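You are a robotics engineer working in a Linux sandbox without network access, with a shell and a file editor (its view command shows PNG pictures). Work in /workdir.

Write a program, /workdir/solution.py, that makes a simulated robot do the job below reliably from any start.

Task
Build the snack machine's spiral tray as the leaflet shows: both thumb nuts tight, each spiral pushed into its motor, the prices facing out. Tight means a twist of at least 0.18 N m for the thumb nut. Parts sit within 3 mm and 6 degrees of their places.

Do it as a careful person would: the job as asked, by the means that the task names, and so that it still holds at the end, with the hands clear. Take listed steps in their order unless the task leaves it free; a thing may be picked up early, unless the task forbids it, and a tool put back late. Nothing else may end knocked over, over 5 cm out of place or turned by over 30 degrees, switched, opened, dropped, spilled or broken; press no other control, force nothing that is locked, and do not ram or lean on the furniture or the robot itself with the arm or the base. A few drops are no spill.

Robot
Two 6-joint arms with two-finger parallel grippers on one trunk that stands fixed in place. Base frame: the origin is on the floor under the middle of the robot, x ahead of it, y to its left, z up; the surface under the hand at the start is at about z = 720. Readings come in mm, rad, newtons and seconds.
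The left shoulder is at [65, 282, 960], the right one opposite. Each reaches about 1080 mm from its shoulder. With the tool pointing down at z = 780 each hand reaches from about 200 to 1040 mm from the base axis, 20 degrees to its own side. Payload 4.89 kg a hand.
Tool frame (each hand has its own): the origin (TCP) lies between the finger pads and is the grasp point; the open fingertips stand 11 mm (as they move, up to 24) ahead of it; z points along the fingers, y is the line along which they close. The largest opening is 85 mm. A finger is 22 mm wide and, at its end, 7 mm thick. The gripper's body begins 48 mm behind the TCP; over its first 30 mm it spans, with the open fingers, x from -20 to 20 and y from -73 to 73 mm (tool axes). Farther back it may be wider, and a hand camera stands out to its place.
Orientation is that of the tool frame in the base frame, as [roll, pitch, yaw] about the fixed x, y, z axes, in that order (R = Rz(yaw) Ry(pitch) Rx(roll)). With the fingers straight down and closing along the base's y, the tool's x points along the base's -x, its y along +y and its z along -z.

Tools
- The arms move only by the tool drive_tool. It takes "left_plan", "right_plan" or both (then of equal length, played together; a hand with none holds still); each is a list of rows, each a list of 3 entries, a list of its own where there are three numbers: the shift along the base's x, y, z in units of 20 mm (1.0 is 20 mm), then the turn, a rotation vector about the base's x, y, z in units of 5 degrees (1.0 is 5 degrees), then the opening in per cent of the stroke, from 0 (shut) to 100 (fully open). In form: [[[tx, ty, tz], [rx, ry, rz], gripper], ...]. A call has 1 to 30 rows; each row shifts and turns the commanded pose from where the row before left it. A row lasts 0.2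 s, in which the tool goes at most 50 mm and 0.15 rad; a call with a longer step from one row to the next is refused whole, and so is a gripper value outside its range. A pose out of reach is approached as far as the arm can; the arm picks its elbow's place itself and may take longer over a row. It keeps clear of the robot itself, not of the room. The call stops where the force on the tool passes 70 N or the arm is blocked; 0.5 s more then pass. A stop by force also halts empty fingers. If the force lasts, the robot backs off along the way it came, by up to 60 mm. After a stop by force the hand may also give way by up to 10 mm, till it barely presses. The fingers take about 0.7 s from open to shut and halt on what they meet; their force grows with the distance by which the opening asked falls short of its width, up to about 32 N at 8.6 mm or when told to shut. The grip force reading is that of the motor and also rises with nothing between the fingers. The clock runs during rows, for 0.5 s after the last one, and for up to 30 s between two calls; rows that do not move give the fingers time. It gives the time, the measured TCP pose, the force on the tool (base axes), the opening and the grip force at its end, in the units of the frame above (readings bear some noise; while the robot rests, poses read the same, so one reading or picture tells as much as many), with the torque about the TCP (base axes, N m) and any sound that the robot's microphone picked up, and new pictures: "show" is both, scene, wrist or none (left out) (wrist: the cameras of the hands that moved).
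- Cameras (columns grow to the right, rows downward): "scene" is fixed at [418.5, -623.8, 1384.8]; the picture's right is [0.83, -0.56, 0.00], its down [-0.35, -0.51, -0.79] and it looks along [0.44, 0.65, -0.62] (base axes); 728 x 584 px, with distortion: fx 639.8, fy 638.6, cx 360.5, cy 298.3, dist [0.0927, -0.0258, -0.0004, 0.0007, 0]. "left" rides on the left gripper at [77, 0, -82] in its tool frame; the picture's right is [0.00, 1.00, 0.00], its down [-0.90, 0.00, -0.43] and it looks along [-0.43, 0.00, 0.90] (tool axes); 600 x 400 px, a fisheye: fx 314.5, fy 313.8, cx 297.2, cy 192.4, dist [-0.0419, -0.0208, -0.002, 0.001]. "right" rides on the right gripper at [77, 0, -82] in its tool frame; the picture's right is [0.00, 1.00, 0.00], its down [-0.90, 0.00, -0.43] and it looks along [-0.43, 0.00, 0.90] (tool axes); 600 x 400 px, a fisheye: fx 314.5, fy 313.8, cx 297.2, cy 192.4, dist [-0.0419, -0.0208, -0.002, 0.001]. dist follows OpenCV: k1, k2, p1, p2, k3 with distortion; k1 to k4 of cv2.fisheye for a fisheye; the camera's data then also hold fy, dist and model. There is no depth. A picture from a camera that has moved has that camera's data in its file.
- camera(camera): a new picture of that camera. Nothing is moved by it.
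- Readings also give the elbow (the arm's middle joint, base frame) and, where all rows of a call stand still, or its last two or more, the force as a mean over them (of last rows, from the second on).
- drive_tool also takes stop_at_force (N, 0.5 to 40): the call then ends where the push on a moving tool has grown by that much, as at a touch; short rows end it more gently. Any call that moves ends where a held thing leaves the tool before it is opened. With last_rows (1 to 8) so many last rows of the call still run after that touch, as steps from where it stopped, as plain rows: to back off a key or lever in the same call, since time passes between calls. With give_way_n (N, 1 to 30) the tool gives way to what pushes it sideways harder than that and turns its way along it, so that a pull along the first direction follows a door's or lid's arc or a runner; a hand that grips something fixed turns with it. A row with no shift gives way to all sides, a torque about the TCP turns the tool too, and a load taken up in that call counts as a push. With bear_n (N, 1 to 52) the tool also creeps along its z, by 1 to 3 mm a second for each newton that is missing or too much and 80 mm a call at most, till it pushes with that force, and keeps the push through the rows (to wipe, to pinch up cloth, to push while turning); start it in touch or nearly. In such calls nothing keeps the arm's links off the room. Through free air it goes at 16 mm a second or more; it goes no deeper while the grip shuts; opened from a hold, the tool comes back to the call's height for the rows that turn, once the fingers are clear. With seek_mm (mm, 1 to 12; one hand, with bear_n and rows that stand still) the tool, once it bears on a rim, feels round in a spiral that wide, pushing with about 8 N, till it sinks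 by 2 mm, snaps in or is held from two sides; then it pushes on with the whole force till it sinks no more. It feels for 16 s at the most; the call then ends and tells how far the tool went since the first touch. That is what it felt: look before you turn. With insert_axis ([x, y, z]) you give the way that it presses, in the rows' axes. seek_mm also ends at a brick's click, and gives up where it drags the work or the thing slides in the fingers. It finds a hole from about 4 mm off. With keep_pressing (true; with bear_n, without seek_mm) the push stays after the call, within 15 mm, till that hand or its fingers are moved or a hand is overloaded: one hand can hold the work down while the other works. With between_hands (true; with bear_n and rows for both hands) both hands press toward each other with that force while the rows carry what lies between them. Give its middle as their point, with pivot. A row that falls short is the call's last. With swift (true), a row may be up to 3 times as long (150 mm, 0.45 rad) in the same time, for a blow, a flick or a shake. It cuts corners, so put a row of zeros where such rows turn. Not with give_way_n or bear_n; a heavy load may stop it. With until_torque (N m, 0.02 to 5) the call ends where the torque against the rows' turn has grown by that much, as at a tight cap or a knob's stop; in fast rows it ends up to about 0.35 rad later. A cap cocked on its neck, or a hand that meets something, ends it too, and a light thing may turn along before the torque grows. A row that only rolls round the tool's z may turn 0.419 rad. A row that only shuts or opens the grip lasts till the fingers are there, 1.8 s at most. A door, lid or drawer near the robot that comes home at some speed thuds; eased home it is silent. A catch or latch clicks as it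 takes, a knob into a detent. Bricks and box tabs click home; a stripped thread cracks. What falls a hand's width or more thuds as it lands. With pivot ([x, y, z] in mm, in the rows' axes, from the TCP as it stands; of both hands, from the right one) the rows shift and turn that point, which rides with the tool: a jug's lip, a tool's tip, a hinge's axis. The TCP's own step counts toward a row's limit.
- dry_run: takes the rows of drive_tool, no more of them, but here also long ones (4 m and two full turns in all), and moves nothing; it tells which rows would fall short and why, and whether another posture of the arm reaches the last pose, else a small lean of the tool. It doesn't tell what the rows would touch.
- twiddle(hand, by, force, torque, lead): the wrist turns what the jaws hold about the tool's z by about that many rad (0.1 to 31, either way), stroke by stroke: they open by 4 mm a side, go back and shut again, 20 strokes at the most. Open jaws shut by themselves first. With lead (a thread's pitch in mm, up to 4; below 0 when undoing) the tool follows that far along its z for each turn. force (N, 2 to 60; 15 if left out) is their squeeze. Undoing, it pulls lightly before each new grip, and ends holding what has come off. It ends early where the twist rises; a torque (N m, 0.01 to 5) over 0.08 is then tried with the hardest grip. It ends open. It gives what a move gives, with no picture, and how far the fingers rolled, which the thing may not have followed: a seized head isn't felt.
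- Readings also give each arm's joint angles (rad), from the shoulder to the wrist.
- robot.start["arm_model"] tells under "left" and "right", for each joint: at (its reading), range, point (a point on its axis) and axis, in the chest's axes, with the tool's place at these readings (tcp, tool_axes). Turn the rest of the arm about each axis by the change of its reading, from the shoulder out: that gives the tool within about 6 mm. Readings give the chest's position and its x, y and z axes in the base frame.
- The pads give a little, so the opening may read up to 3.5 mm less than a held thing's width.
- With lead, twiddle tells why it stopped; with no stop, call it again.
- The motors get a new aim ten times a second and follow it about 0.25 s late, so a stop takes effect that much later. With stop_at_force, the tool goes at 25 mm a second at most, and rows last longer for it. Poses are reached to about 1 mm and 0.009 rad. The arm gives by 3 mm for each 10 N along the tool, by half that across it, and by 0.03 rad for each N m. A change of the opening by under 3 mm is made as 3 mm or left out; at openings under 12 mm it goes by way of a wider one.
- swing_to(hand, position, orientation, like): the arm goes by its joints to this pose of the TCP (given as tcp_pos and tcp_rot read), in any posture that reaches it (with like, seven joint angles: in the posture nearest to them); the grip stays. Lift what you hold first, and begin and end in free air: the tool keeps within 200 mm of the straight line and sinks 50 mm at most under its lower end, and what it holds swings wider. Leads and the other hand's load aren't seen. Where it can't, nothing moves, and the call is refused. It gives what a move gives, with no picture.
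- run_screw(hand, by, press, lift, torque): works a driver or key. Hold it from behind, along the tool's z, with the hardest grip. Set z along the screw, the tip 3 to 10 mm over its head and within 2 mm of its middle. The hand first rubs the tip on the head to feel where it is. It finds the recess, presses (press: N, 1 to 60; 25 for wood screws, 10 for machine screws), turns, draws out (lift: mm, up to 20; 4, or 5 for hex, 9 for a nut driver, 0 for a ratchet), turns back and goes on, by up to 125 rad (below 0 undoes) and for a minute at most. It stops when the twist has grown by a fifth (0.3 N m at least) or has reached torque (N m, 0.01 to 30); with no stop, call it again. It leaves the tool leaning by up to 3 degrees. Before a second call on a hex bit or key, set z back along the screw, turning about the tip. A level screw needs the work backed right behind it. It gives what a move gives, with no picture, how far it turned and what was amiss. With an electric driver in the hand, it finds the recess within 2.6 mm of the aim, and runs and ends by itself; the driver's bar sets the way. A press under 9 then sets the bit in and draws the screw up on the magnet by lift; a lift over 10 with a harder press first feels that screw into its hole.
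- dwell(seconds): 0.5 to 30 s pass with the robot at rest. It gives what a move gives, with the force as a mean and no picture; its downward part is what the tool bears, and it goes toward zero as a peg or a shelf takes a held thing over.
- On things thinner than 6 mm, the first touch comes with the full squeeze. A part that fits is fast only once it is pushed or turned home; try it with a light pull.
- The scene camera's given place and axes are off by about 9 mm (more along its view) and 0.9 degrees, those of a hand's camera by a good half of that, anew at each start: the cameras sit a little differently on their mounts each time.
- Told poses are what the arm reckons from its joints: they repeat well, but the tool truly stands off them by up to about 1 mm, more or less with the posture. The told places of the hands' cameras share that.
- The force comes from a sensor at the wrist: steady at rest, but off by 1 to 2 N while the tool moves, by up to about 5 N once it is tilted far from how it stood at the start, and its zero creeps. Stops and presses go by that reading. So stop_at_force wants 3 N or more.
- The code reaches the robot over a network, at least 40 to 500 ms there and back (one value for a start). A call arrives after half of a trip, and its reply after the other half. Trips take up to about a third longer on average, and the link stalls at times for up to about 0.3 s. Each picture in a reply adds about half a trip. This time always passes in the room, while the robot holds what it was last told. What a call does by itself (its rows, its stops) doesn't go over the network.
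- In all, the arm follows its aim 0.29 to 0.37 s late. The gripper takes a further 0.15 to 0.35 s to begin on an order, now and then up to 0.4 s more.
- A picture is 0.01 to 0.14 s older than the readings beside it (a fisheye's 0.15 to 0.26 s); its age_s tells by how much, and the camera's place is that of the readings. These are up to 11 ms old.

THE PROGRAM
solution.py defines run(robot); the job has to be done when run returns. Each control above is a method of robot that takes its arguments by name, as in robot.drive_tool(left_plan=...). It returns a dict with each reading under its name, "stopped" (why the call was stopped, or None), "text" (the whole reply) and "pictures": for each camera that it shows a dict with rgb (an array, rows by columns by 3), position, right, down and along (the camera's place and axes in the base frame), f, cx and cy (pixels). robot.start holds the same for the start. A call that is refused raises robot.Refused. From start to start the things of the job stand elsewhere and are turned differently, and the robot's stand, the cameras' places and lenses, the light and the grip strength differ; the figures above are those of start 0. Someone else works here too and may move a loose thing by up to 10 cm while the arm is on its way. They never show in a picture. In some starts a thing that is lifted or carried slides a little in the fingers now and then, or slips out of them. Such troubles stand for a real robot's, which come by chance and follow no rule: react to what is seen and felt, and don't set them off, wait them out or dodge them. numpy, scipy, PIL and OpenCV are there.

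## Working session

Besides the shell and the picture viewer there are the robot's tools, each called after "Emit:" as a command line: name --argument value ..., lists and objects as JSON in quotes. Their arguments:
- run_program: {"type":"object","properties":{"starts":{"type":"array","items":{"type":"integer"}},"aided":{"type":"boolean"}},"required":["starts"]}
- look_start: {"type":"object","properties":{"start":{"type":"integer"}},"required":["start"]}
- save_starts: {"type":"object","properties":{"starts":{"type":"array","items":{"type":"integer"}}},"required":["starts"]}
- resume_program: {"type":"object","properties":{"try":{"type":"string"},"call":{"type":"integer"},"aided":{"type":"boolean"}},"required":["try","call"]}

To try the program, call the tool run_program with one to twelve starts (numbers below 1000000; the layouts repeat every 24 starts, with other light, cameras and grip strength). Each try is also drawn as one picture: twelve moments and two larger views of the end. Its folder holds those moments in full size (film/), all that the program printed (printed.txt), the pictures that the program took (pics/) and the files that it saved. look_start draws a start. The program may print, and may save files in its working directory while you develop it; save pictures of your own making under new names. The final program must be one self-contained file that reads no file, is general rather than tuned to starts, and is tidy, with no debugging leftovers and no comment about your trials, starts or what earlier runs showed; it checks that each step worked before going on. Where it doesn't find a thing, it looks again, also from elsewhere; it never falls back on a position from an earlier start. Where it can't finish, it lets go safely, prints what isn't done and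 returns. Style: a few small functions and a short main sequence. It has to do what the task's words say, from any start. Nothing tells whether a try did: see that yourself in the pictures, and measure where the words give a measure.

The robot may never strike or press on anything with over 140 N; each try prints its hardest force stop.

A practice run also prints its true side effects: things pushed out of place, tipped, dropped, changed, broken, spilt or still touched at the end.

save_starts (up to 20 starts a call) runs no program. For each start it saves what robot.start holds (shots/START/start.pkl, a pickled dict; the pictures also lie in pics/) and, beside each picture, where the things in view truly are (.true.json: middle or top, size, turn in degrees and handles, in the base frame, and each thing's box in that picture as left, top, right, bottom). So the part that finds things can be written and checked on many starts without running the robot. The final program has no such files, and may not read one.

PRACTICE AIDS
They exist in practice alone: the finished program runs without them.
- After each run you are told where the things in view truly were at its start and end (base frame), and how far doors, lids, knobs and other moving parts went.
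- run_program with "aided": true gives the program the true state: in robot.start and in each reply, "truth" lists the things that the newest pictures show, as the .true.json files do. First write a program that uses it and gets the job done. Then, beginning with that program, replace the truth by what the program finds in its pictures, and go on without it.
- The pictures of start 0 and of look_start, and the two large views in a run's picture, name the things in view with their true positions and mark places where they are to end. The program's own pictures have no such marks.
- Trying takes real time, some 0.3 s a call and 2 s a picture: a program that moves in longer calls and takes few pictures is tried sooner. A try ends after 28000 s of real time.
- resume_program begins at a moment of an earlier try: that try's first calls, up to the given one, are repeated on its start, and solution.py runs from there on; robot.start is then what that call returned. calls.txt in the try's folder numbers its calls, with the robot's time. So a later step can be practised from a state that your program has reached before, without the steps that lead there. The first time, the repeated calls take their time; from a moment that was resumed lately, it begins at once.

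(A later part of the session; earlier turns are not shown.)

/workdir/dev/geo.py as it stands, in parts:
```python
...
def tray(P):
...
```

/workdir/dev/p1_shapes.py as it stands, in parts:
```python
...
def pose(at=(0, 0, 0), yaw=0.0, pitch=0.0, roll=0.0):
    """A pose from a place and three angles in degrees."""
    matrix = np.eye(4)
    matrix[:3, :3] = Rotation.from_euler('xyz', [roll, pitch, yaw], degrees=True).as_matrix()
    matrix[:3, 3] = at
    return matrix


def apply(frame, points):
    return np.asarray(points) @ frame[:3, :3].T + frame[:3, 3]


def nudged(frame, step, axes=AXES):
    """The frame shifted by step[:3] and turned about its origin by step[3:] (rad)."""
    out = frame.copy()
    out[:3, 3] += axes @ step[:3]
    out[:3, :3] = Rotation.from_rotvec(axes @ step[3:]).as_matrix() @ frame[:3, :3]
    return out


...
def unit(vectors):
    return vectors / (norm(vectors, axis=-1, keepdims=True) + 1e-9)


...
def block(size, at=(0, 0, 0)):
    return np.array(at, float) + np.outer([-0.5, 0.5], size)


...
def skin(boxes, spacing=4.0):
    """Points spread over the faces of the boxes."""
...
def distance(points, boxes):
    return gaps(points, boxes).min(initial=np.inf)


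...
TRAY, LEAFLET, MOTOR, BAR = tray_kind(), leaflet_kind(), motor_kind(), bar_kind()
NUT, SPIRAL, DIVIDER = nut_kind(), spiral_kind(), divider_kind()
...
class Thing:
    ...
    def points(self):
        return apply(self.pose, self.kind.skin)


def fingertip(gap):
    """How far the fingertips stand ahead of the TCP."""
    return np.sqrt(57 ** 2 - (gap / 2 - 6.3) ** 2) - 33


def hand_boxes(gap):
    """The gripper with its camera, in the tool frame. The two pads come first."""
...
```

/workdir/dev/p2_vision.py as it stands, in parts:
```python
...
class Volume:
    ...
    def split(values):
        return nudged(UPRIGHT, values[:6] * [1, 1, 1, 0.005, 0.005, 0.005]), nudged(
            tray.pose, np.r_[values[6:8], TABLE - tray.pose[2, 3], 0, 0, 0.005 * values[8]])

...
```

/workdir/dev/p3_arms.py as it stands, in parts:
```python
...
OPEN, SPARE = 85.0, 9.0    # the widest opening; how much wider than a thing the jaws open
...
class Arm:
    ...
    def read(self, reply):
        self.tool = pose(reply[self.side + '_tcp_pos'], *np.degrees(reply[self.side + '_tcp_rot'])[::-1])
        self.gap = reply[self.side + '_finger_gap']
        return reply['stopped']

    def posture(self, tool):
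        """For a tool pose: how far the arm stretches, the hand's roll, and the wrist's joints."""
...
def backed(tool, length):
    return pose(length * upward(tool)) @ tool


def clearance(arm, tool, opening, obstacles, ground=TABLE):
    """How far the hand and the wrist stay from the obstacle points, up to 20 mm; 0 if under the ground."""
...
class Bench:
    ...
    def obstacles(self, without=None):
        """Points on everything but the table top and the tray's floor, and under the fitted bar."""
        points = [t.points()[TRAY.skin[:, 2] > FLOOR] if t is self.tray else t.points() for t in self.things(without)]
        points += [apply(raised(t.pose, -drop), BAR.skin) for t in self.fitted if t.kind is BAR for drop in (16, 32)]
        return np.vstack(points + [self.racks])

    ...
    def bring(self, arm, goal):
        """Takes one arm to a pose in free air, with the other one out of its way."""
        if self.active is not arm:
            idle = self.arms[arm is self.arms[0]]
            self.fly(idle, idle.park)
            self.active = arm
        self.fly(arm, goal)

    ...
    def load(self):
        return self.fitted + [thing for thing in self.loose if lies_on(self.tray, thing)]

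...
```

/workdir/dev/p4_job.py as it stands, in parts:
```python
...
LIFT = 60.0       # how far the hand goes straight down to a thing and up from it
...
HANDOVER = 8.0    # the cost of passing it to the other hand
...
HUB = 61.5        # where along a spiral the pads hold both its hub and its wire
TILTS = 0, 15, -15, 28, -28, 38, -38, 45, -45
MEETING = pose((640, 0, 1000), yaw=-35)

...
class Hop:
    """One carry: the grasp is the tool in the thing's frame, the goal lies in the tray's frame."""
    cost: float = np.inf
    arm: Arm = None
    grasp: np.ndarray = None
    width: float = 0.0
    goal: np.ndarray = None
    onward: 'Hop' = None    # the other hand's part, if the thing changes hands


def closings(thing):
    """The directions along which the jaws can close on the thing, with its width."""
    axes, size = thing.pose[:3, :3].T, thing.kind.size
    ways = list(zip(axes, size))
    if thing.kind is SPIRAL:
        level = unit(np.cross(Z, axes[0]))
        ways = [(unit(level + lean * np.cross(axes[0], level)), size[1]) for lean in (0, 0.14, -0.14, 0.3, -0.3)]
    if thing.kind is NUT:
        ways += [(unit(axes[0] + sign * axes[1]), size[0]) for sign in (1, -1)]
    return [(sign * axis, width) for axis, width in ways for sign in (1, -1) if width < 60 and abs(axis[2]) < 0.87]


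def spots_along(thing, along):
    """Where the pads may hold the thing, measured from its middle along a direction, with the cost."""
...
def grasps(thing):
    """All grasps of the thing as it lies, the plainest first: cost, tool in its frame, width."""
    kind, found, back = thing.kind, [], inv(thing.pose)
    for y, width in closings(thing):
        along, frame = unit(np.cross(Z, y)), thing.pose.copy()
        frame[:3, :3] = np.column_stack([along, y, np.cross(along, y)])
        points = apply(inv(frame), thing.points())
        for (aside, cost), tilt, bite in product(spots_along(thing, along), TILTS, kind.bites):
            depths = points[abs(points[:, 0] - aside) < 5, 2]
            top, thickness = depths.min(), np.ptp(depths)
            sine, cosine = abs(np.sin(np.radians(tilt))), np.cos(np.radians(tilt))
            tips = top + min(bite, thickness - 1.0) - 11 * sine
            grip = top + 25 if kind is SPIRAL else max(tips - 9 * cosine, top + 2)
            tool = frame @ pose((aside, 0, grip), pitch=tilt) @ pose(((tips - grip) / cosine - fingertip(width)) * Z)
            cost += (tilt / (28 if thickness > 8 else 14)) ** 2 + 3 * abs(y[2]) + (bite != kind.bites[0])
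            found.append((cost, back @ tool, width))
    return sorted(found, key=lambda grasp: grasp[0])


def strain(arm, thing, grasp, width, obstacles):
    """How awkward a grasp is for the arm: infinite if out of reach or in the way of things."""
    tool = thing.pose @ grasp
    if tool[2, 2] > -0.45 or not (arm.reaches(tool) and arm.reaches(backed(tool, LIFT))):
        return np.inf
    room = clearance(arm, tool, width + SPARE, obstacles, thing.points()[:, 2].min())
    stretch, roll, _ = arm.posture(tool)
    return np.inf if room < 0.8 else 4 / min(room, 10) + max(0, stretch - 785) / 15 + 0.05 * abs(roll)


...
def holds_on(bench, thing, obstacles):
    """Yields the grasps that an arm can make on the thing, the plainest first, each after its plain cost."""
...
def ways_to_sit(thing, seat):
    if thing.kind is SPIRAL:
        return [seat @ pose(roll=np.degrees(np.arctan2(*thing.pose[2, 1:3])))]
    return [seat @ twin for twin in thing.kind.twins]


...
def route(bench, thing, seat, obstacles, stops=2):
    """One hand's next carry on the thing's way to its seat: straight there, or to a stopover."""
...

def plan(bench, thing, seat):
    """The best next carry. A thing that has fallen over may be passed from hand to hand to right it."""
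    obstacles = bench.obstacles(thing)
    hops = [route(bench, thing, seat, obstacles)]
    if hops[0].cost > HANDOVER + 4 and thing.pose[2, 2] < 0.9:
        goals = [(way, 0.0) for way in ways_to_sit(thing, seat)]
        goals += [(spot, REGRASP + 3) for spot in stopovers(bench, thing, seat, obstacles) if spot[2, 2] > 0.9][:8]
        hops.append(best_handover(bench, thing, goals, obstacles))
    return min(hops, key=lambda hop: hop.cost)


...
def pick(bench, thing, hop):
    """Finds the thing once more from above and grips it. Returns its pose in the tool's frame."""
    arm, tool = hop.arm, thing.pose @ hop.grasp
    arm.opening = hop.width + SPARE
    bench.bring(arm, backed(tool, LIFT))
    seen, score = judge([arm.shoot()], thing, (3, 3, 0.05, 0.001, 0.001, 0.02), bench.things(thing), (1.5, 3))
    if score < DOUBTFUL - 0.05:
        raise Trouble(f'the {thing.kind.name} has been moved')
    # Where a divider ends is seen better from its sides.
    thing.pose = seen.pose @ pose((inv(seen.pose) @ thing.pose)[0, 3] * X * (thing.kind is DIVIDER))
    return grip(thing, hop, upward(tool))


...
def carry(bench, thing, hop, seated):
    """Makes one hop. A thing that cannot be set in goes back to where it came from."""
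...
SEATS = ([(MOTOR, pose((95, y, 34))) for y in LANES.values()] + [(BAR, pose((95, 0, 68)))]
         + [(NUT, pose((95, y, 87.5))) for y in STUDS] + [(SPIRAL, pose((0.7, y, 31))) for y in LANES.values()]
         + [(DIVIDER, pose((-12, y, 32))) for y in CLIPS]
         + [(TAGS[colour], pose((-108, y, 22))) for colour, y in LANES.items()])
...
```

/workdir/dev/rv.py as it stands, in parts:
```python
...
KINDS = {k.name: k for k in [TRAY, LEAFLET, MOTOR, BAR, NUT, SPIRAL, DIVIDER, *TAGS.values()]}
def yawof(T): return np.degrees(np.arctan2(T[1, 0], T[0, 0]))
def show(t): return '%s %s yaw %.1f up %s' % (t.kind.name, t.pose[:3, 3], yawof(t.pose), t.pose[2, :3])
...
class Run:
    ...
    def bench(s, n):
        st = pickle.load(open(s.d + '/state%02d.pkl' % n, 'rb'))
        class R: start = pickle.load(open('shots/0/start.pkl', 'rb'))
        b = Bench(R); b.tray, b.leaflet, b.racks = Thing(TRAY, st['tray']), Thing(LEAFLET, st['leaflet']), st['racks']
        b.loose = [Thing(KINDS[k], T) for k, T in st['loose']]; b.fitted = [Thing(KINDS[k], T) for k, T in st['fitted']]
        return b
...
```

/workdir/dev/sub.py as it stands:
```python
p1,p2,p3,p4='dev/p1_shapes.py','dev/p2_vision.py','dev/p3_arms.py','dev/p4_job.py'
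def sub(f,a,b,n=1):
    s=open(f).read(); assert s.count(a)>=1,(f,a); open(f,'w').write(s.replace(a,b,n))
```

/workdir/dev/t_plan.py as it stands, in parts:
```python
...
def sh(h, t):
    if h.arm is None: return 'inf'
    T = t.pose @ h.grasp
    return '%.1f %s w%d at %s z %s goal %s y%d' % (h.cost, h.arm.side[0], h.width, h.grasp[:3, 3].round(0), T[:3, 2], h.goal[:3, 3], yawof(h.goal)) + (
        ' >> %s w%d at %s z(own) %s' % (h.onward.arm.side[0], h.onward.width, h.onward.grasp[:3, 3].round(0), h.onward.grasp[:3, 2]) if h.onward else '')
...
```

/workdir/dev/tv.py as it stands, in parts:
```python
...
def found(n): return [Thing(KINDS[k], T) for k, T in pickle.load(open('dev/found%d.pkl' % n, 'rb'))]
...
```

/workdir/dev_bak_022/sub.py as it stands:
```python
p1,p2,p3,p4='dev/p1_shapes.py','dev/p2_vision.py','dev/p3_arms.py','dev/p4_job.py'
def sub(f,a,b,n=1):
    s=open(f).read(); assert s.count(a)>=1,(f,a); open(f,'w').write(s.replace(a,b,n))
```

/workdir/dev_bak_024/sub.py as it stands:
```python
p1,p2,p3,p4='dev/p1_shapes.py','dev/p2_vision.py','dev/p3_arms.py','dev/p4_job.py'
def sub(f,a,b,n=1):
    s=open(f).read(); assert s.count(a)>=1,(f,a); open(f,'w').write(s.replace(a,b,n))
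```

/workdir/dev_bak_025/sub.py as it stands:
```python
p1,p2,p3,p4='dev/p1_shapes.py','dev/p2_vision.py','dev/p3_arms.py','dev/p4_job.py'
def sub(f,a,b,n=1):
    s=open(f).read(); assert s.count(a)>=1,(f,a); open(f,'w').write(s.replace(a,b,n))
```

```bash
cd /workdir && tail -42 runs/025_start5/printed.txt | cut -c1-200 | grep -v -E "^    |settle|spiral above|divider above"; ls runs/025_start5 | head -30
```

```text
3130 c1260 p360 orange tag above 0.55 [0.3 0.4 0.3 0.  1.8 0.1]
3130 c1260 p360 green tag above 0.56 [ 0.5 -0.2  0.6  0.  -1.2 -0.7]
3130 c1260 p360 purple tag above 0.62 [ 0.3 -0.6  5.2 11.6 -1.7  0.5]
3130 c1260 p360 === install purple tag [-108.    37.5   22. ]
3143 c1264 p362 tray tra 0.62 [-0.  -0.   0.2 -0.  -0.   0. ]; tra 0.64 [-0.2 -0.1  0.1 -0.  -0.   0.1]; tra 0.42 [-5.9  0.2 -0.3 -0.  -0.   0. ] tray[702.4 197.1 720.1] y-3.7 up1.00
3143 c1264 p362 examine (purple tag[595.9 240.9 744.8] y0.5 up0.99, 0.47) moved [-1.2 -0.6  2.7  5.8 -1.6  4.3]
3143 c1264 p362 plan hop 1.3 right w5 goal[-108.    37.5   22. ] y0 tilt 1 at [ 0.   2.5 24.3] 
3147 c1266 p363 purple tag above 0.40 [ 0.9 -1.2 -0.  -0.   0.  -1.8]
3152 c1269 p363 feel [  0.6   0.  -22.4] left -0.2 F [-1.3 -0.9 -0.1] M [ 11. -18.   0.] gap 14.1 
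3153 c1270 p363 jaws gap 5.1 F [-0.3 -0.8 -0.3] 
3157 c1273 p364 sight pur 0.44 [-0. -0. -0.  0.  0. -0.]; pur 0.59 [-5.   0.5  3.8  0.  -5.8 -0. ]; ..13..; pur 0.53 [-3.9  0.9  1.9  0.  -0.5 -0. ]; tra 0.62 [ 0.  0.  0. -0.  0. -0.]; tra 0.65 [ 0.3
3159 c1275 p365 sight pur 0.42 [-0.   0.3 -0.  -0.  -0.  -0. ]; pur 0.55 [ 2.6  0.1 -3.4 -0.1  0.7 -0. ]; ..14..; tra 0.41 [-0.   0.  -0.7 -0.  -0.  -0. ]; tra 0.45 [-0.2 -0.1 -0.5  0.   0.  -0.1]; tr
3166 c1277 p365 feel [ -0.   -0.  -26.1] left 19.5 F [-1.3 -1.1  0.5] M [ 13. -18.   1.] gap 4.8 
3178 c1278 p365 read stopped in row 2 (right hand): it sank and bears again, or is held from two sides; the com the right tool went since the first touch: [1.3, -6.1, -5.4] 
3178 c1278 p365 seek [598.5 240.4 770.8] F [-1.5 -0.6  1.5] 
3179 c1280 p366 sight pur 0.31 [ 0.   0.1  0.  -0.   0.  -0. ]; pur 0.43 [-0.5  0.6  2.  -0.  -2.1 -0. ]; ..14..; tra 0.48 [ 0.  -0.  -0.5  0.   0.   0. ]; tra 0.58 [ 0.5 -0.4 -0.9  0.   0.  -0.1]; tr
3190 c1286 p366 feel [ -0.   -0.  -25.7] left 16.9 F [-1.  -0.8  0. ] M [ 15. -21.  -1.] gap 4.8 
3207 c1287 p366 read  the right tool went since the first touch: [0.4, -0.3, -1.3] 
3207 c1287 p366 seek [597.4 246.9 773. ] F [-1.7 -6.   7.7] 
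3208 c1289 p367 sight pur 0.41 [ 0.   0.1  0.   0.  -0.  -0. ]; pur 0.49 [ 5.4 -0.3 -3.7 -0.   6.3 -0.1]; ..14..; tra 0.53 [-0.   0.  -0.7  0.   0.  -0. ]; tra 0.56 [-0.1  0.2 -0.9  0.   0.  -0.1]; tr
3219 c1295 p367 feel [ -0.   -0.  -26.3] left 16.3 F [-2.  -1.1  0.9] M [ 12. -24.   4.] gap 4.8 
3225 c1296 p367 read stopped in row 2 (right hand): it sank and bears again, or is held from two sides; the com the right tool went since the first touch: [0.3, -2.9, -6.4] 
3225 c1296 p367 seek [598.1 241.2 769.3] F [-1.3 -0.1  0.7] 
3239 c1302 p369 tray tra 0.59 [-0.  -0.   0.2 -0.  -0.   0. ]; tra 0.61 [-0.3 -0.5  0.3 -0.  -0.  -0.1]; tra 0.61 [-0.2 -0.2  0.1 -0.  -0.   0. ] tray[702.4 196.9 720.3] y-3.8 up1.00
3239 c1302 p369 examine (purple tag[597.8 241.9 742. ] y-3.5 up1.00, 0.58) moved [ 0.8  0.4 -0.2 -0.  -0.   0.2]
3265 c1311 p373 tray tra 0.58 [ 0.   0.   0.2  0.  -0.1 -0. ]; tra 0.60 [ 0.2  0.3  0.2  0.  -0.  -0. ]; tra 0.45 [-0.7  0.5 -0.1  0.  -0.1  0.1] tray[702.6 197.2 720.2] y-3.8 up1.00
3265 c1311 p373 blue tag above 0.64 [ 0.  -0.9  0.3 -0.1  0.7  0.4]
3265 c1311 p373 orange tag above 0.55 [0.4 0.4 0.4 0.  1.7 0.1]
3265 c1311 p373 green tag above 0.57 [ 0.7 -0.3  0.5 -0.1 -1.8 -0.6]
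3265 c1311 p373 purple tag above 0.62 [ 1.  -0.2  0.3 -0.6  0.2  0.6]
The tray is built.
calls.txt
film
film.png
pics
printed.txt
shots.pkl
solution.py
state00.pkl
state01.pkl
state02.pkl
state03.pkl
state04.pkl
state05.pkl
state06.pkl
state07.pkl
state08.pkl
state09.pkl
state10.pkl
state11.pkl
state12.pkl
state13.pkl
state14.pkl
state15.pkl
state16.pkl
state17.pkl
```

```bash
cd /workdir && cat dev/t_plan.py; sed -n 1,24p runs/025_start23/printed.txt | cut -c1-120 | tail -21; sed -n 36,52p runs/025_start23/printed.txt | cut -c1-220; python - <<'E'
import json,glob
for s in range(24):
    fs=glob.glob('shots/%d/pics/*scene*.true.json'%s)+glob.glob('shots/%d/*scene*.true.json'%s)
    if not fs: print(s,'none'); continue
    T=json.load(open(fs[0]))
    if s==0: print(str(T)[:400])
E
```

```text
exec(open('dev/rv.py').read())
def sh(h, t):
    if h.arm is None: return 'inf'
    T = t.pose @ h.grasp
    return '%.1f %s w%d at %s z %s goal %s y%d' % (h.cost, h.arm.side[0], h.width, h.grasp[:3, 3].round(0), T[:3, 2], h.goal[:3, 3], yawof(h.goal)) + (
        ' >> %s w%d at %s z(own) %s' % (h.onward.arm.side[0], h.onward.width, h.onward.grasp[:3, 3].round(0), h.onward.grasp[:3, 2]) if h.onward else '')
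if __name__ == '__main__':
  for s in (29, 31, 35):
    b = Run('022_start%d' % s).bench(10)
    t = [t for t in b.loose if t.kind is SPIRAL][0]; t0 = time.time()
    print(s, show(t), '|', sh(plan(b, t, SEATS[10][1]), t), '%.0fs' % (time.time() - t0))
  73 c40 p19 survey 
    tray[785.  157.  720.4] y-5.1 up1.00
    leaflet[1004.    88.   718.9] y3.4 up1.00
    bar[602.8 142.6 726.7] y1.1 up1.00
    divider[ 685.  -107.4  753.9] y89.5 up1.00
    divider[ 649.9 -107.4  753.9] y89.4 up1.00
    divider[ 615.2 -107.4  753.8] y89.4 up1.00
    blue tag[893.9 -75.8 743.8] y-2.6 up1.00
    purple tag[ 929.8 -167.5  743.7] y-3.0 up1.00
    orange tag[ 889.9 -165.9  743.9] y-2.2 up1.00
    green tag[933.7 -77.7 743.8] y-2.3 up1.00
    motor[ 924.9 -261.2  747.8] y-153.9 up1.00
    motor[ 766.9 -201.4  747.6] y53.4 up1.00
    motor[763.3 -76.9 747.9] y-108.1 up1.00
    motor[832.3 -72.9 747.9] y-9.0 up1.00
    nut[ 741.1 -133.   727.6] y-0.0 up1.00
    nut[ 693.6 -252.4  727.8] y0.0 up1.00
    spiral[1054.2  525.7  744.2] y-107.6 up1.00
    spiral[728.7 491.9 750.8] y-90.4 up1.00
    spiral[648.8 493.4 750.7] y-90.4 up1.00
    spiral[809.2 490.6 750.8] y-90.8 up1.00 [46s]
 150 c68 p25 sight bar 0.40 [-0.  0. -0. -0.  0.  0.]; bar 0.38 [ 1.4  0.1 -1.4  0.   1.7  0.3]; ..13..; bar 0.38 [ -0.7   0.1 -11.5   0.   11.5   0.3]; tra 0.72 [ 0.   0.   0.2 -0.1 -0.1 -0. ]; tra 0.73 [ 0.1  0.2  0.2 
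 156 c73 p25 settle [784.8 157.5 762.3] err [-0.1  0.5  0.2 -0.1  0.1 -0.1] 
 158 c74 p25 feel [ -0.   -0.  -16.2] left 12.2 F [-0.7 -0.7 -1. ] M [  3. -13.   1.] gap 30.0 
 159 c76 p26 sight bar 0.30 [ 0.   0.5 -0.   0.   0.   0.4]; bar 0.35 [ 1.1 -0.1 -5.5  0.   0.4  0.1]; ..13..; bar 0.39 [  0.7   0.1 -13.8   0.   11.3  -0.1]; tra 0.70 [ 0.  -0.   0.4 -0.  -0.1  0. ]; tra 0.71 [ 0.1 -0.2
 166 c81 p26 settle [784.4 157.3 762.4] err [-0.3  0.6 -0.5  0.   0.  -0.2] 
 167 c82 p26 feel [ -0.   -0.  -15.5] left 12.2 F [-0.6 -0.2 -1.7] M [ -3. -13.   0.] gap 30.0 
 169 c84 p27 sight bar 0.28 [ 0.   0.4 -0.  -0.   0.   0.3]; bar 0.36 [ 1.3  0.7 -6.7 -0.   2.2 -0. ]; ..13..; bar 0.42 [ -0.1  -0.  -13.2   0.   12.    0.2]; tra 0.70 [-0.   0.   0.4 -0.1  0.  -0. ]; tra 0.71 [-0.2  0.1
 172 c86 p27 settle [785.  161.4 760.1] err [-0.1  0.1 -0.2  0.1 -0.  -0. ] 
 173 c87 p27 feel [ -0.   -0.  -15.8] left 14.7 F [-0.4 -0.4 -1.1] M [-3. -9.  3.] gap 30.0 
 174 c88 p27 jaws gap 30.0 F [-0.1  0.  -1.3] 
 182 c92 p27 settle [605.5 143.1 756.2] err [-0.1  0.   0.7  0.2  0.   0.1] 
 184 c93 p27 feel [ -0.   -0.  -16.7] left 7.6 F [-0.1 -0.4  0.1] M [11. -6.  5.] gap 30.0 
 184 c93 p27 put_down bar[602.5 142.9 726.3] y1.1 up1.00 
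Trouble: the bar does not go in.
 223 c118 p38 tray tra 0.65 [-0.  -0.   0.3 -0.1  0.1  0. ]; tra 0.67 [-0.2 -0.5  0.5 -0.1  0.1 -0. ]; tra 0.66 [-0.2 -0.5  0.5 -0.1  0.1 -0. ] tray[784.5 156.8 720.5] y-5.0 up1.00
 250 c127 p42 search (bar[602.4 218.7 726. ] y-179.0 up-1.00, 0.71) [18s]
 250 c127 p42 survey 
{'time_s': 0.0, 'things': [{'name': 'spiral tray', 'centre': [815.0, 136.0, 763.0], 'size': [312.0, 231.0, 86.0], 'yaw': -89.0, 'tilt': 0, 'foot_top_z': [720.0, 806.0], 'box': [204, 214, 411, 376]}, {'name': 'spiral motor', 'centre': [745.0, -340.0, 748.0], 'size': [46.0, 28.0, 56.0], 'yaw': 26.0, 'tilt': 0, 'foot_top_z': [720.0, 776.0], 'box': [434, 479, 477, 550]}, {'name': 'spiral motor', 'cent
```

```bash
cd /workdir && cat > dev/t_far2.py <<'E'
exec(open('dev/t_plan.py').read().split("if __name__")[0])
b = Run('025_start23').bench(10)
t = [t for t in b.loose if t.kind is SPIRAL][0]
print(show(t), show(b.tray), show(b.leaflet))
for x, y in ((1054, 526), (1080, 560), (1000, 640)):
  for yaw in range(-180, 180, 30):
    t.pose = pose((x, y, 745), yaw); t0 = time.time()
    print(x, y, yaw, sh(plan(b, t, SEATS[10][1]), t), '%.0fs' % (time.time() - t0), flush=True)
E
python - <<'E'
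import json,glob,numpy as np
# spread of loose things over all layouts
from collections import defaultdict
D=defaultdict(list)
for s in range(24):
    seen=[]
    for f in glob.glob('shots/%d/**/*.true.json'%s,recursive=True):
        for t in json.load(open(f))['things']:
            k=(t['name'],tuple(t['centre']))
            if k not in seen: seen.append(k); D[t['name']].append((s,*t['centre'][:2],t['yaw']))
for n,v in D.items():
    v=np.array(v); dl=np.hypot(v[:,1]-60,v[:,2]-420); dr=np.hypot(v[:,1]-60,v[:,2]+420); d=np.minimum(dl,dr)
    print(n,len(v),'x',v[:,1].min(),v[:,1].max(),'y',v[:,2].min(),v[:,2].max(),'far',[(int(a[0]),int(a[1]),int(a[2]),int(a[3]),int(b)) for a,b in zip(v,d) if b>925][:14])
E
```

```text
spiral tray 24 x 767.0 892.0 y 112.0 230.0 far []
spiral motor 96 x 574.0 1065.0 y -390.0 -13.0 far [(0, 999, -281, -140, 949), (2, 1065, -158, 133, 1038), (3, 998, -174, -92, 969), (4, 1065, -173, 44, 1034), (4, 999, -277, 72, 949), (5, 998, -124, -137, 983), (7, 1005, -184, -71, 974), (8, 1019, -175, 19, 989), (9, 1042, -92, -171, 1035), (11, 1022, -127, -174, 1005), (13, 1035, -118, -61, 1020), (15, 985, -146, 133, 964), (16, 1051, -42, -57, 1060), (17, 1028, -210, 168, 990)]
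clamp bar 24 x 589.0 715.0 y 88.0 252.0 far []
wire spiral 96 x 607.0 1109.0 y 401.0 574.0 far [(3, 1054, 502, 137, 997), (5, 990, 519, -179, 935), (7, 1054, 514, 113, 998), (9, 1065, 529, 120, 1010), (11, 982, 525, -177, 927), (13, 1000, 532, 120, 946), (19, 1017, 484, 84, 959), (22, 1109, 429, 73, 1049), (23, 1054, 519, 161, 998)]
lane divider 72 x 576.0 778.0 y -208.0 -56.0 far []
blue price tag 24 x 807.0 946.0 y -113.0 -1.0 far [(17, 905, -41, -82, 926), (19, 922, -53, -88, 936), (22, 946, -59, -112, 956)]
purple price tag 24 x 846.0 965.0 y -208.0 -77.0 far [(6, 952, -126, -78, 939), (11, 953, -168, -88, 927), (17, 957, -124, -82, 944), (19, 965, -142, -88, 946), (22, 950, -158, -112, 927)]
orange price tag 24 x 806.0 925.0 y -202.0 -87.0 far []
```

```bash
cd /workdir && python - <<'E'
exec(open('dev/sub.py').read())
sub(p4,"TILTS = 0, 15, -15, 28, -28, 38, -38, 45, -45\n","TILTS = 0, 15, -15, 28, -28, 38, -38, 45, -45, 55, -55\nLEANS = 0, 8, -8, 17, -17, 25, -25, 32, -32    # of the jaws round a spiral\n")
sub(p4,"""        ways = [(unit(level + lean * np.cross(axes[0], level)), size[1]) for lean in (0, 0.14, -0.14, 0.3, -0.3)]
""","""        ways = [(Rotation.from_rotvec(lean * axes[0], degrees=True).apply(level), size[1]) for lean in LEANS]
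""")
sub(p4,"""        for (aside, cost), tilt, bite in product(spots_along(thing, along), TILTS, kind.bites):
            depths = points[abs(points[:, 0] - aside) < 5, 2]
            top, thickness = depths.min(), np.ptp(depths)
            sine, cosine = abs(np.sin(np.radians(tilt))), np.cos(np.radians(tilt))
            tips = top + min(bite, thickness - 1.0) - 11 * sine
            grip = top + 25 if kind is SPIRAL else max(tips - 9 * cosine, top + 2)
            tool = frame @ pose((aside, 0, grip), pitch=tilt) @ pose(((tips - grip) / cosine - fingertip(width)) * Z)
            cost += (tilt / (28 if thickness > 8 else 14)) ** 2 + 3 * abs(y[2]) + (bite != kind.bites[0])
            found.append((cost, back @ tool, width))
""","""        for aside, spot_cost in spots_along(thing, along):
            depths = points[abs(points[:, 0] - aside) < 5, 2]
            top, bites = depths.min(), kind.bites + (np.ptp(depths) - 1,) * bool(np.ptp(depths) < min(kind.bites))
            for tilt, (rank, bite) in product(TILTS, enumerate(bites)):
                sine, cosine = abs(np.sin(np.radians(tilt))), np.cos(np.radians(tilt))
                tips = top + bite - 11 * sine
                grip = top + 25 if kind is SPIRAL else max(tips - 9 * cosine, top + 2)
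                tool = frame @ pose((aside, 0, grip), pitch=tilt) @ pose(((tips - grip) / cosine - fingertip(width)) * Z)
                cost = spot_cost + (tilt / (28 if bite > 8 else 14)) ** 2 + 2 * abs(y[2]) + rank
                found.append((cost, back @ tool, width))
""")
sub(p4,"max(0, stretch - 785) / 15 + 0.05 * abs(roll)","max(0, stretch - 785) / 15 + 0.05 * abs(roll) + 2 * abs(tool[2, 1])")
sub(p4,"""        return [seat @ pose(roll=np.degrees(np.arctan2(*thing.pose[2, 1:3])))]""","""        return [seat @ pose(roll=np.degrees(np.arctan2(*thing.pose[2, 1:3])) + lean) for lean in (0, 17, -17, 30, -30)]""")
sub(p4,"""    if hops[0].cost > HANDOVER + 4 and thing.pose[2, 2] < 0.9:""","""    if hops[0].cost > (HANDOVER + 4 if thing.pose[2, 2] < 0.9 else 2 * HANDOVER + 4):""")
E
cat > dev/t_far3.py <<'E'
exec(open('dev/t_plan.py').read().split("if __name__")[0])
b = Run('025_start23').bench(3)
t = [t for t in b.loose if t.kind is MOTOR][0]
b.loose = [x for x in b.loose if x is t or x.kind in (SPIRAL, DIVIDER, BAR)]
for r in (1000, 1030, 1060):
  out = []
  for yaw in range(0, 360, 25):
    t.pose = pose((60 + r * np.cos(.3), -420 + r * np.sin(.3), 748), yaw); t0 = time.time()
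    out.append('%d:%.0f(%.0fs)' % (yaw, plan(b, t, SEATS[3][1]).cost, time.time() - t0))
  print(r, *out, flush=True)
E
(timeout 550 python dev/t_far2.py > /tmp/f2.txt 2>&1 &) ; timeout 550 python dev/t_far3.py; cat /tmp/f2.txt
```

```text
1000 0:9(1s) 25:8(1s) 50:9(1s) 75:10(1s) 100:8(1s) 125:8(1s) 150:9(1s) 175:10(1s) 200:8(1s) 225:8(1s) 250:4(0s) 275:3(0s) 300:2(0s) 325:3(0s) 350:10(1s)
1030 0:inf(3s) 25:14(1s) 50:11(1s) 75:inf(3s) 100:inf(3s) 125:12(1s) 150:13(1s) 175:inf(3s) 200:15(1s) 225:11(1s) 250:inf(3s) 275:inf(3s) 300:6(0s) 325:6(0s) 350:inf(3s)
1060 0:inf(3s) 25:inf(3s) 50:inf(3s) 75:inf(3s) 100:inf(3s) 125:inf(3s) 150:inf(3s) 175:inf(3s) 200:inf(3s) 225:inf(2s) 250:inf(3s) 275:inf(3s) 300:inf(3s) 325:inf(3s) 350:inf(3s)
spiral [1056.11  525.57  744.78] yaw -108.5 up [-0.    0.12  0.99] tray [706.37 158.73 720.68] yaw -4.6 up [0. 0. 1.] leaflet [1003.01   88.03  719.73] yaw 3.3 up [ 0.01 -0.    1.  ]
1054 526 -180 11.5 l w50 at [67. -3. 20.] z [ 0.26 -0.13 -0.96] goal [ -20.3 -112.5   31. ] y0 6s
1054 526 -150 11.1 l w50 at [61. -8. 13.] z [ 0.26 -0.46 -0.85] goal [ -20.3 -112.5   31. ] y0 5s
1054 526 -120 4.4 l w50 at [57. -9. 14.] z [ 0.31 -0.48 -0.82] goal [   0.7 -112.5   31. ] y0 1s
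1054 526 -90 4.0 l w50 at [57. -9. 14.] z [ 0.51 -0.26 -0.82] goal [   0.7 -112.5   31. ] y0 1s
1054 526 -60 4.1 l w50 at [57. -9. 14.] z [ 0.57  0.03 -0.82] goal [   0.7 -112.5   31. ] y0 1s
1054 526 -30 5.7 l w50 at [48. -5. 16.] z [ 0.65 -0.11 -0.75] goal [   0.7 -112.5   31. ] y0 1s
1054 526 0 11.8 l w50 at [-29.   0.  18.] z [ 0.47  0.   -0.88] goal [ -20.3 -112.5   31. ] y0 4s
1054 526 30 5.9 l w50 at [48.  5. 16.] z [ 0.65  0.11 -0.75] goal [   0.7 -112.5   31. ] y0 1s
1054 526 60 5.4 l w50 at [52.  9. 15.] z [ 0.64  0.17 -0.75] goal [   0.7 -112.5   31. ] y0 1s
1054 526 90 4.6 l w50 at [57.  9. 14.] z [ 0.51  0.26 -0.82] goal [   0.7 -112.5   31. ] y0 1s
1054 526 120 4.6 l w50 at [57.  9. 14.] z [ 0.31  0.48 -0.82] goal [   0.7 -112.5   31. ] y0 1s
1054 526 150 11.0 l w50 at [61.  4. 14.] z [ 0.15  0.25 -0.96] goal [ -20.3 -112.5   31. ] y0 6s
1080 560 -180 12.2 l w50 at [29.  0. 18.] z [ 0.47  0.   -0.88] goal [ -20.3 -112.5   31. ] y0 5s
1080 560 -150 11.8 l w50 at [67. -3. 20.] z [ 0.29  0.01 -0.96] goal [ -20.3 -112.5   31. ] y0 5s
1080 560 -120 11.1 l w50 at [61. -8. 13.] z [ 0.46 -0.26 -0.85] goal [ -20.3 -112.5   31. ] y0 4s
1080 560 -90 5.0 l w50 at [57. -9. 14.] z [ 0.51 -0.26 -0.82] goal [   0.7 -112.5   31. ] y0 1s
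1080 560 -60 6.2 l w50 at [52. -9. 15.] z [ 0.64 -0.17 -0.75] goal [   0.7 -112.5   31. ] y0 1s
1080 560 -30 13.0 l w50 at [-29.  -5.  17.] z [ 0.54 -0.01 -0.84] goal [ -20.3 -112.5   31. ] y0 4s
1080 560 0 12.1 l w50 at [-29.   0.  18.] z [ 0.47  0.   -0.88] goal [ -20.3 -112.5   31. ] y0 4s
1080 560 30 12.7 l w50 at [-33.  -0.  17.] z [ 0.53  0.31 -0.79] goal [ -20.3 -112.5   31. ] y0 4s
1080 560 60 8.1 l w50 at [46. 11. 17.] z [ 0.67  0.32 -0.67] goal [   0.7 -112.5   31. ] y0 1s
1080 560 90 6.1 l w50 at [57.  9. 14.] z [ 0.51  0.26 -0.82] goal [   0.7 -112.5   31. ] y0 1s
1080 560 120 11.8 l w50 at [61.  8. 13.] z [ 0.46  0.26 -0.85] goal [ -20.3 -112.5   31. ] y0 4s
1080 560 150 12.2 l w50 at [67.  8. 18.] z [ 0.43  0.22 -0.88] goal [ -20.3 -112.5   31. ] y0 5s
1000 640 -180 9.8 l w50 at [61.  0. 15.] z [ 0.  0. -1.] goal [ -20.3 -112.5   31. ] y0 7s
```

```bash
cd /workdir && cat > /tmp/t.py <<'E'
exec(open('dev/t_plan.py').read().split("if __name__")[0])
b = Run('025_start23').bench(3)
t = [t for t in b.loose if t.kind is MOTOR][0]
b.loose = [x for x in b.loose if x is t or x.kind in (SPIRAL, DIVIDER, BAR)]
arm = b.arms[1]
for r in (1030, 1060, 1075):
  for yaw in range(-30, 90, 10):
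    t.pose = pose((60 + r * np.cos(.3), -420 + r * np.sin(.3), 748), yaw)
    G = [(max(arm.posture(t.pose @ g)[0], arm.posture(backed(t.pose @ g, LIFT))[0]), arm.posture(t.pose @ g), c, g, w) for c, g, w in grasps(t)]
    G = [g for g in G if abs(g[1][1]) < 2.9]
    s, p, c, g, w = min(G, key=lambda x: x[0]); T = t.pose @ g
    H = list(holds_on(b, t, b.obstacles(t)))
    print(r, yaw, 'stretch %.0f (%.0f) roll %.1f' % (s, p[0], p[1]), w, T[:3, 2], g[:3, 3], 'holds', len(H), 'room %.1f' % clearance(arm, T, w + SPARE, b.obstacles(t)), 'self %.1f' % distance(apply(inv(g), t.kind.skin), hand_boxes(w)[6:]))
E
python /tmp/t.py; python - <<'E'
import pickle
s=pickle.load(open('/workdir/shots/16/start.pkl','rb'))
import json; print(json.dumps(s['arm_model']['right'],default=lambda a:a.tolist())[:1500])
E
```

```text
1030 -30 stretch 791 (791) roll -2.3 28 [ 0.41  0.71 -0.57] [ -0.   -27.29  34.48] holds 12 room 5.2 self 48.7
1030 -20 stretch 798 (798) roll -0.4 46 [ 0.77 -0.28 -0.57] [-19.73   0.    33.34] holds 0 room 0.0 self 51.3
1030 -10 stretch 779 (779) roll -0.3 46 [ 0.81 -0.14 -0.57] [-19.73   0.    33.34] holds 0 room 0.0 self 51.3
1030 0 stretch 765 (765) roll -0.1 46 [ 0.82  0.   -0.57] [-19.73   0.    33.34] holds 0 room 0.0 self 51.3
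1030 10 stretch 756 (756) roll 0.0 46 [ 0.81  0.14 -0.57] [-19.73   0.    33.34] holds 0 room 0.0 self 51.3
1030 20 stretch 753 (753) roll 0.1 46 [ 0.77  0.28 -0.57] [-19.73  -0.    33.34] holds 1 room 0.4 self 51.3
1030 30 stretch 756 (756) roll 0.3 46 [ 0.71  0.41 -0.57] [-19.73   0.    33.34] holds 10 room 1.2 self 51.3
1030 40 stretch 765 (765) roll 0.4 46 [ 0.63  0.53 -0.57] [-19.73   0.    33.34] holds 18 room 5.4 self 51.3
1030 50 stretch 778 (778) roll 0.6 46 [ 0.53  0.63 -0.57] [-19.73   0.    33.34] holds 26 room 7.6 self 51.3
1030 60 stretch 796 (796) roll 0.8 46 [ 0.41  0.71 -0.57] [-19.73   0.    33.34] holds 18 room 8.0 self 51.3
1030 70 stretch 793 (793) roll -0.4 28 [ 0.77 -0.28 -0.57] [ 0.   27.29 34.48] holds 0 room 0.0 self 48.7
1030 80 stretch 773 (773) roll -0.3 28 [ 0.81 -0.14 -0.57] [ 0.   27.29 34.48] holds 0 room 0.0 self 48.7
1060 -30 stretch 821 (821) roll -2.3 28 [ 0.41  0.71 -0.57] [ -0.   -27.29  34.48] holds 0 room 0.0 self 48.7
1060 -20 stretch 828 (828) roll -0.4 46 [ 0.77 -0.28 -0.57] [-19.73   0.    33.34] holds 0 room 0.0 self 51.3
1060 -10 stretch 809 (809) roll -0.3 46 [ 0.81 -0.14 -0.57] [-19.73   0.    33.34] holds 0 room 0.0 self 51.3
1060 0 stretch 795 (795) roll -0.1 46 [ 0.82  0.   -0.57] [-19.73   0.    33.34] holds 0 room 0.0 self 51.3
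1060 10 stretch 786 (786) roll 0.0 46 [ 0.81  0.14 -0.57] [-19.73  -0.    33.34] holds 0 room 0.0 self 51.3
1060 20 stretch 783 (783) roll 0.1 46 [ 0.77  0.28 -0.57] [-19.73   0.    33.34] holds 0 room 0.0 self 51.3
1060 30 stretch 786 (786) roll 0.3 46 [ 0.71  0.41 -0.57] [-19.73   0.    33.34] holds 0 room 0.0 self 51.3
1060 40 stretch 795 (795) roll 0.4 46 [ 0.63  0.53 -0.57] [-19.73   0.    33.34] holds 0 room 0.0 self 51.3
1060 50 stretch 809 (809) roll 0.6 46 [ 0.53  0.63 -0.57] [-19.73   0.    33.34] holds 0 room 0.0 self 51.3
1060 60 stretch 826 (826) roll 0.8 46 [ 0.41  0.71 -0.57] [-19.73   0.    33.34] holds 0 room 0.0 self 51.3
1060 70 stretch 823 (823) roll -0.4 28 [ 0.77 -0.28 -0.57] [ 0.   27.29 34.48] holds 0 room 0.0 self 48.7
1060 80 stretch 803 (803) roll -0.3 28 [ 0.81 -0.14 -0.57] [-0.   27.29 34.48] holds 0 room 0.0 self 48.7
1075 -30 stretch 836 (836) roll -2.3 28 [ 0.41  0.71 -0.57] [ -0.   -27.29  34.48] holds 0 room 0.0 self 48.7
1075 -20 stretch 843 (843) roll -0.4 46 [ 0.77 -0.28 -0.57] [-19.73   0.    33.34] holds 0 room 0.0 self 51.3
1075 -10 stretch 824 (824) roll -0.3 46 [ 0.81 -0.14 -0.57] [-19.73   0.    33.34] holds 0 room 0.0 self 51.3
1075 0 stretch 810 (810) roll -0.1 46 [ 0.82  0.   -0.57] [-19.73   0.    33.34] holds 0 room 0.0 self 51.3
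1075 10 stretch 801 (801) roll -0.0 46 [ 0.81  0.14 -0.57] [-19.73   0.    33.34] holds 0 room 0.0 self 51.3
1075 20 stretch 798 (798) roll 0.1 46 [ 0.77  0.28 -0.57] [-19.73   0.    33.34] holds 0 room 0.0 self 51.3
1075 30 stretch 801 (801) roll 0.3 46 [ 0.71  0.41 -0.57] [-19.73   0.    33.34] holds 0 room 0.0 self 51.3
1075 40 stretch 810 (810) roll 0.4 46 [ 0.63  0.53 -0.57] [-19.73   0.    33.34] holds 0 room 0.0 self 51.3
1075 50 stretch 824 (824) roll 0.6 46 [ 0.53  0.63 -0.57] [-19.73   0.    33.34] holds 0 room 0.0 self 51.3
1075 60 stretch 841 (841) roll 0.8 46 [ 0.41  0.71 -0.57] [-19.73   0.    33.34] holds 0 room 0.0 self 51.3
1075 70 stretch 837 (837) roll -0.4 28 [ 0.77 -0.28 -0.57] [ 0.   27.29 34.48] holds 0 room 0.0 self 48.7
1075 80 stretch 818 (818) roll -0.3 28 [ 0.81 -0.14 -0.57] [-0.   27.29 34.48] holds 0 room 0.0 self 48.7
{"at": [0.34348, 0.20071, 0.0, 1.56277, 1.76418, 1.56992, 0.34418], "range": [[-2.96706, 2.96706], [-1.65806, 1.95477], [0.0, 0.0], [0.03491, 2.86234], [-1.15192, 4.76475], [-2.96706, 2.96706], [-3.05433, 3.05433]], "point": [[60.0, -420.0, 0.0], [13.5, -290.1, 0.0], [13.5, -290.1, 0.0], [137.4, -384.9, 416.5], [499.7, -255.3, 341.4], [456.9, -135.7, 341.4], [551.1, -101.9, 241.5]], "axis": [[0.0, 0.0, 1.0], [-0.3368, 0.9416, 0.0], [0.0, 0.0, 0.0], [-0.3368, 0.9416, 0.0], [0.3368, -0.9416, 0.0], [-0.9416, -0.3368, -0.0008], [0.0004, 0.0011, -1.0]], "slides": [false, false, false, false, false, false, false], "tcp": [551.2, -101.8, 99.4], "tool_axes": [[-1.0, 0.0006, -0.0004], [0.0006, 1.0, 0.0011], [0.0004, 0.0011, -1.0]]}
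```

```bash
cd /workdir && cat dev/t_det.py | head -40; python - <<'E'
import pickle
d=pickle.load(open('/workdir/dev/found16.pkl','rb')); print(type(d)); print(str(d)[:600])
E
```

```text
exec(open('dev/tv.py').read())
import resource
PARTS = {BAR: 1, DIVIDER: 3, **{tag: 1 for tag in TAGS.values()}, MOTOR: 4, NUT: 2, SPIRAL: 4}
_id=identify; L=[]
def identify(*a):
    r=_id(*a); L.append(r); return r
for n in map(int,sys.argv[1:]):
    if n<100: shots,truth,tray=calibrated(n); ref=found(n)
    else:
        exec(open('dev/rv.py').read().split('class Run:')[0].split('exec(')[0]+'class Run:'+open('dev/rv.py').read().split('class Run:')[1].split('def draw')[0])
        R=Run('020_start19'); shots=[R.shot(p) for p in range(1,20)]; tray=Thing(TRAY,pickle.load(open(R.states[0],'rb'))['tray']); ref=found(19)
    t0=time.process_time(); ov=Overview(shots); things=[tray]+detect(ov,LEAFLET,1,[tray],[]); racks=find_racks(ov,tray); out=[]
    for kind,count in PARTS.items():
        L.clear(); t1=time.process_time(); got=detect(ov,kind,count,things,[]); things+=got
        ok=[min((norm(t.pose[:3,3]-r.pose[:3,3])+30*(t.pose[:3,0]@r.pose[:3,0]<.9)*(kind not in(BAR,DIVIDER,NUT)) for r in ref if r.kind is kind),default=99)<4 for t in got]
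        sc=[s for t,s in L if t in got]; fs=[s for t,s in L if not any(norm(t.pose[:3,3]-g.pose[:3,3])<4 for g in got)]
        out.append('%s%s %.2f/%.2f n%d %.0fs'%(kind.name[:3],'' if all(ok) and len(got)==count else '!!!',min(sc,default=0),max(fs,default=0),len(L),time.process_time()-t1))
    print(n,len(things),' '.join(out),'| %.0fs %dMB'%(time.process_time()-t0,resource.getrusage(0).ru_maxrss/1000),flush=True)
<class 'list'>
[('tray', array([[ 9.87177597e-01,  1.59625787e-01,  0.00000000e+00,
         8.38233282e+02],
       [-1.59625787e-01,  9.87177597e-01,  0.00000000e+00,
         2.25826596e+02],
       [ 0.00000000e+00,  0.00000000e+00,  1.00000000e+00,
         7.20000000e+02],
       [ 0.00000000e+00,  0.00000000e+00,  0.00000000e+00,
         1.00000000e+00]])), ('leaflet', array([[ 9.96012919e-01, -8.92090426e-02,  1.05689855e-04,
         1.03286286e+03],
       [ 8.92088337e-02,  9.96012112e-01,  1.28712241e-03,
         2.28827594e+02],
       [-2.20091334e-04, -1.27256208e-03,  9.99999166e-01,
      
```

```bash
cd /workdir && python - <<'E'
exec(open('dev/sub.py').read())
sub(p4,"LEANS = 0, 8, -8, 17, -17, 25, -25, 32, -32 ","LEANS = 0, 8, -8, 17, -17, 24, -24, 30, -30 ")
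sub(p4,"""    onward: 'Hop' = None    # the other hand's part, if the thing changes hands
""","""    onward: 'Hop' = None    # the other hand's part, if the thing changes hands
    askew: float = 0.0      # by how many degrees the jaws turn the thing on the table as they shut
""")
sub(p4,"""def plan(bench, thing, seat):
    \"\"\"The best next carry. A thing that has fallen over may be passed from hand to hand to right it.\"\"\"
    obstacles = bench.obstacles(thing)
    hops = [route(bench, thing, seat, obstacles)]
""","""def turned(frame, degrees):
    return nudged(frame, np.r_[0, 0, 0, 0, 0, np.radians(degrees)])


def plan(bench, thing, seat):
    \"\"\"The best next carry. A thing that has fallen over may be passed from hand to hand to right it.\"\"\"
    obstacles = bench.obstacles(thing)
    hops = [route(bench, thing, seat, obstacles)]
    for askew in (10, -10, 20, -20, 30, -30, 40, -40) * (thing.kind is MOTOR):
        if not hops[0].arm:
            hops[0] = replace(route(bench, Thing(MOTOR, turned(thing.pose, askew)), seat, obstacles), askew=askew)
""")
sub(p4,"""    arm, tool = hop.arm, thing.pose @ hop.grasp
    arm.opening = hop.width + SPARE
    bench.bring(arm, backed(tool, LIFT))
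""","""    arm, tool = hop.arm, turned(thing.pose, hop.askew) @ hop.grasp
    arm.opening = hop.width + SPARE + abs(hop.askew) * 0.6
    bench.bring(arm, backed(tool, LIFT))
""")
sub(p4,"""    thing.pose = seen.pose @ pose((inv(seen.pose) @ thing.pose)[0, 3] * X * (thing.kind is DIVIDER))
""","""    thing.pose = seen.pose @ pose((inv(seen.pose) @ thing.pose)[0, 3] * X * (thing.kind is DIVIDER))
    thing.pose = turned(thing.pose, hop.askew)
""")
E
cat > dev/t_far4.py <<'E'
exec(open('dev/t_plan.py').read().split("if __name__")[0])
rng = np.random.default_rng(int(sys.argv[1]))
def bench16():
    b = Run('025_start23').bench(0); L = [Thing(KINDS[k], T) for k, T in pickle.load(open('dev/found16.pkl', 'rb'))]
    b.tray, b.leaflet, b.loose = L[0], L[1], L[2:]
    b.racks = np.vstack([apply(t.pose, skin([block((30, 70, 1), (0, 0, -8))])) for t in b.loose if 'tag' in t.kind.name])
    b.tray.pose[0, 3] = 720; return b
for name in sys.argv[2:]:
    b = bench16() if name == '16' else Run(name).bench(1)
    far = max((t for t in b.loose if t.kind is MOTOR), key=lambda t: norm(t.pose[:2, 3] - [60, -420]))
    b.loose = [t for t in b.loose if t.kind is not MOTOR or t is far]
    b.fitted = [Thing(MOTOR, b.tray.pose @ s) for _, s in SEATS[:3]]
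    out, P = [], far.pose.copy()
    for k in range(9):
        far.pose = turned(P, 0 if k == 0 else rng.uniform(0, 360)); t0 = time.time(); h = plan(b, far, SEATS[3][1])
        out.append('%d:%.0f/%d(%.0fs)' % (yawof(far.pose), h.cost, h.askew, time.time() - t0))
    print(name, P[:2, 3], '%.0f' % norm(P[:2, 3] - [60, -420]), *out, flush=True)
E
(timeout 570 python dev/t_far4.py 1 16 022_start26 021_start4 022_start35 > /tmp/f2.txt 2>&1 &) ; timeout 560 python dev/t_far4.py 2 025_start9 021_start13 025_start17 025_start8 025_start20; sleep 20; cat /tmp/f2.txt
```

```text
025_start9 [1043.3   -93.26] 1036 -80:4/0(0s) 13:17/0(4s) 26:13/0(4s) -147:12/0(4s) -47:4/0(0s) 135:13/0(4s) -178:19/10(4s) -13:8/-10(1s) -60:4/0(0s)
021_start13 [1035.13 -117.29] 1021 28:9/0(1s) 127:9/0(1s) -95:3/0(0s) -129:9/0(1s) 82:9/0(1s) -176:9/0(1s) -90:3/0(0s) -179:9/0(1s) -103:4/0(0s)
025_start17 [1028.34 -210.18] 991 -101:2/0(0s) -113:3/0(0s) 144:9/0(1s) 39:8/0(1s) -34:3/0(0s) 22:8/0(1s) 82:8/0(1s) -141:8/0(1s) 177:8/0(1s)
025_start8 [1017.79 -175.4 ] 989 107:8/0(1s) -137:8/0(1s) 80:8/0(1s) -82:2/0(0s) -2:8/0(1s) 146:9/0(1s) 145:8/0(1s) -179:8/0(1s) 66:8/0(1s)
025_start20 [1030.21  -96.89] 1023 -108:4/0(0s) 136:9/0(1s) -162:9/0(1s) 123:9/0(1s) 37:9/0(1s) 77:10/0(1s) 105:9/0(1s) -158:9/0(1s) 49:9/0(1s)
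16 [1051.81  -42.39] 1061 32:11/0(1s) -142:11/0(1s) 15:12/0(1s) 84:14/0(1s) 14:12/0(1s) 145:14/0(1s) -174:12/0(1s) -29:7/-10(1s) -179:13/0(1s)
022_start26 [1064.27 -158.85] 1038 -137:10/0(1s) 60:11/10(1s) -127:11/0(1s) 134:10/0(1s) 56:13/0(1s) -18:11/0(1s) 146:12/0(1s) -28:11/10(1s) 26:9/0(1s)
021_start4 [1063.57 -173.76] 1033 132:10/0(1s) -179:10/0(1s) -82:3/0(0s) -154:9/0(1s) -133:10/0(1s) 42:10/0(1s) -126:11/0(1s) -53:3/0(0s) 125:9/0(1s)
022_start35 [1022.48 -127.97] 1006 -84:2/0(0s) -98:3/0(0s) 176:9/0(1s) 110:8/0(1s) 15:8/0(1s) -26:4/0(0s) -95:3/0(0s) 101:8/0(1s) -42:3/0(0s)
```

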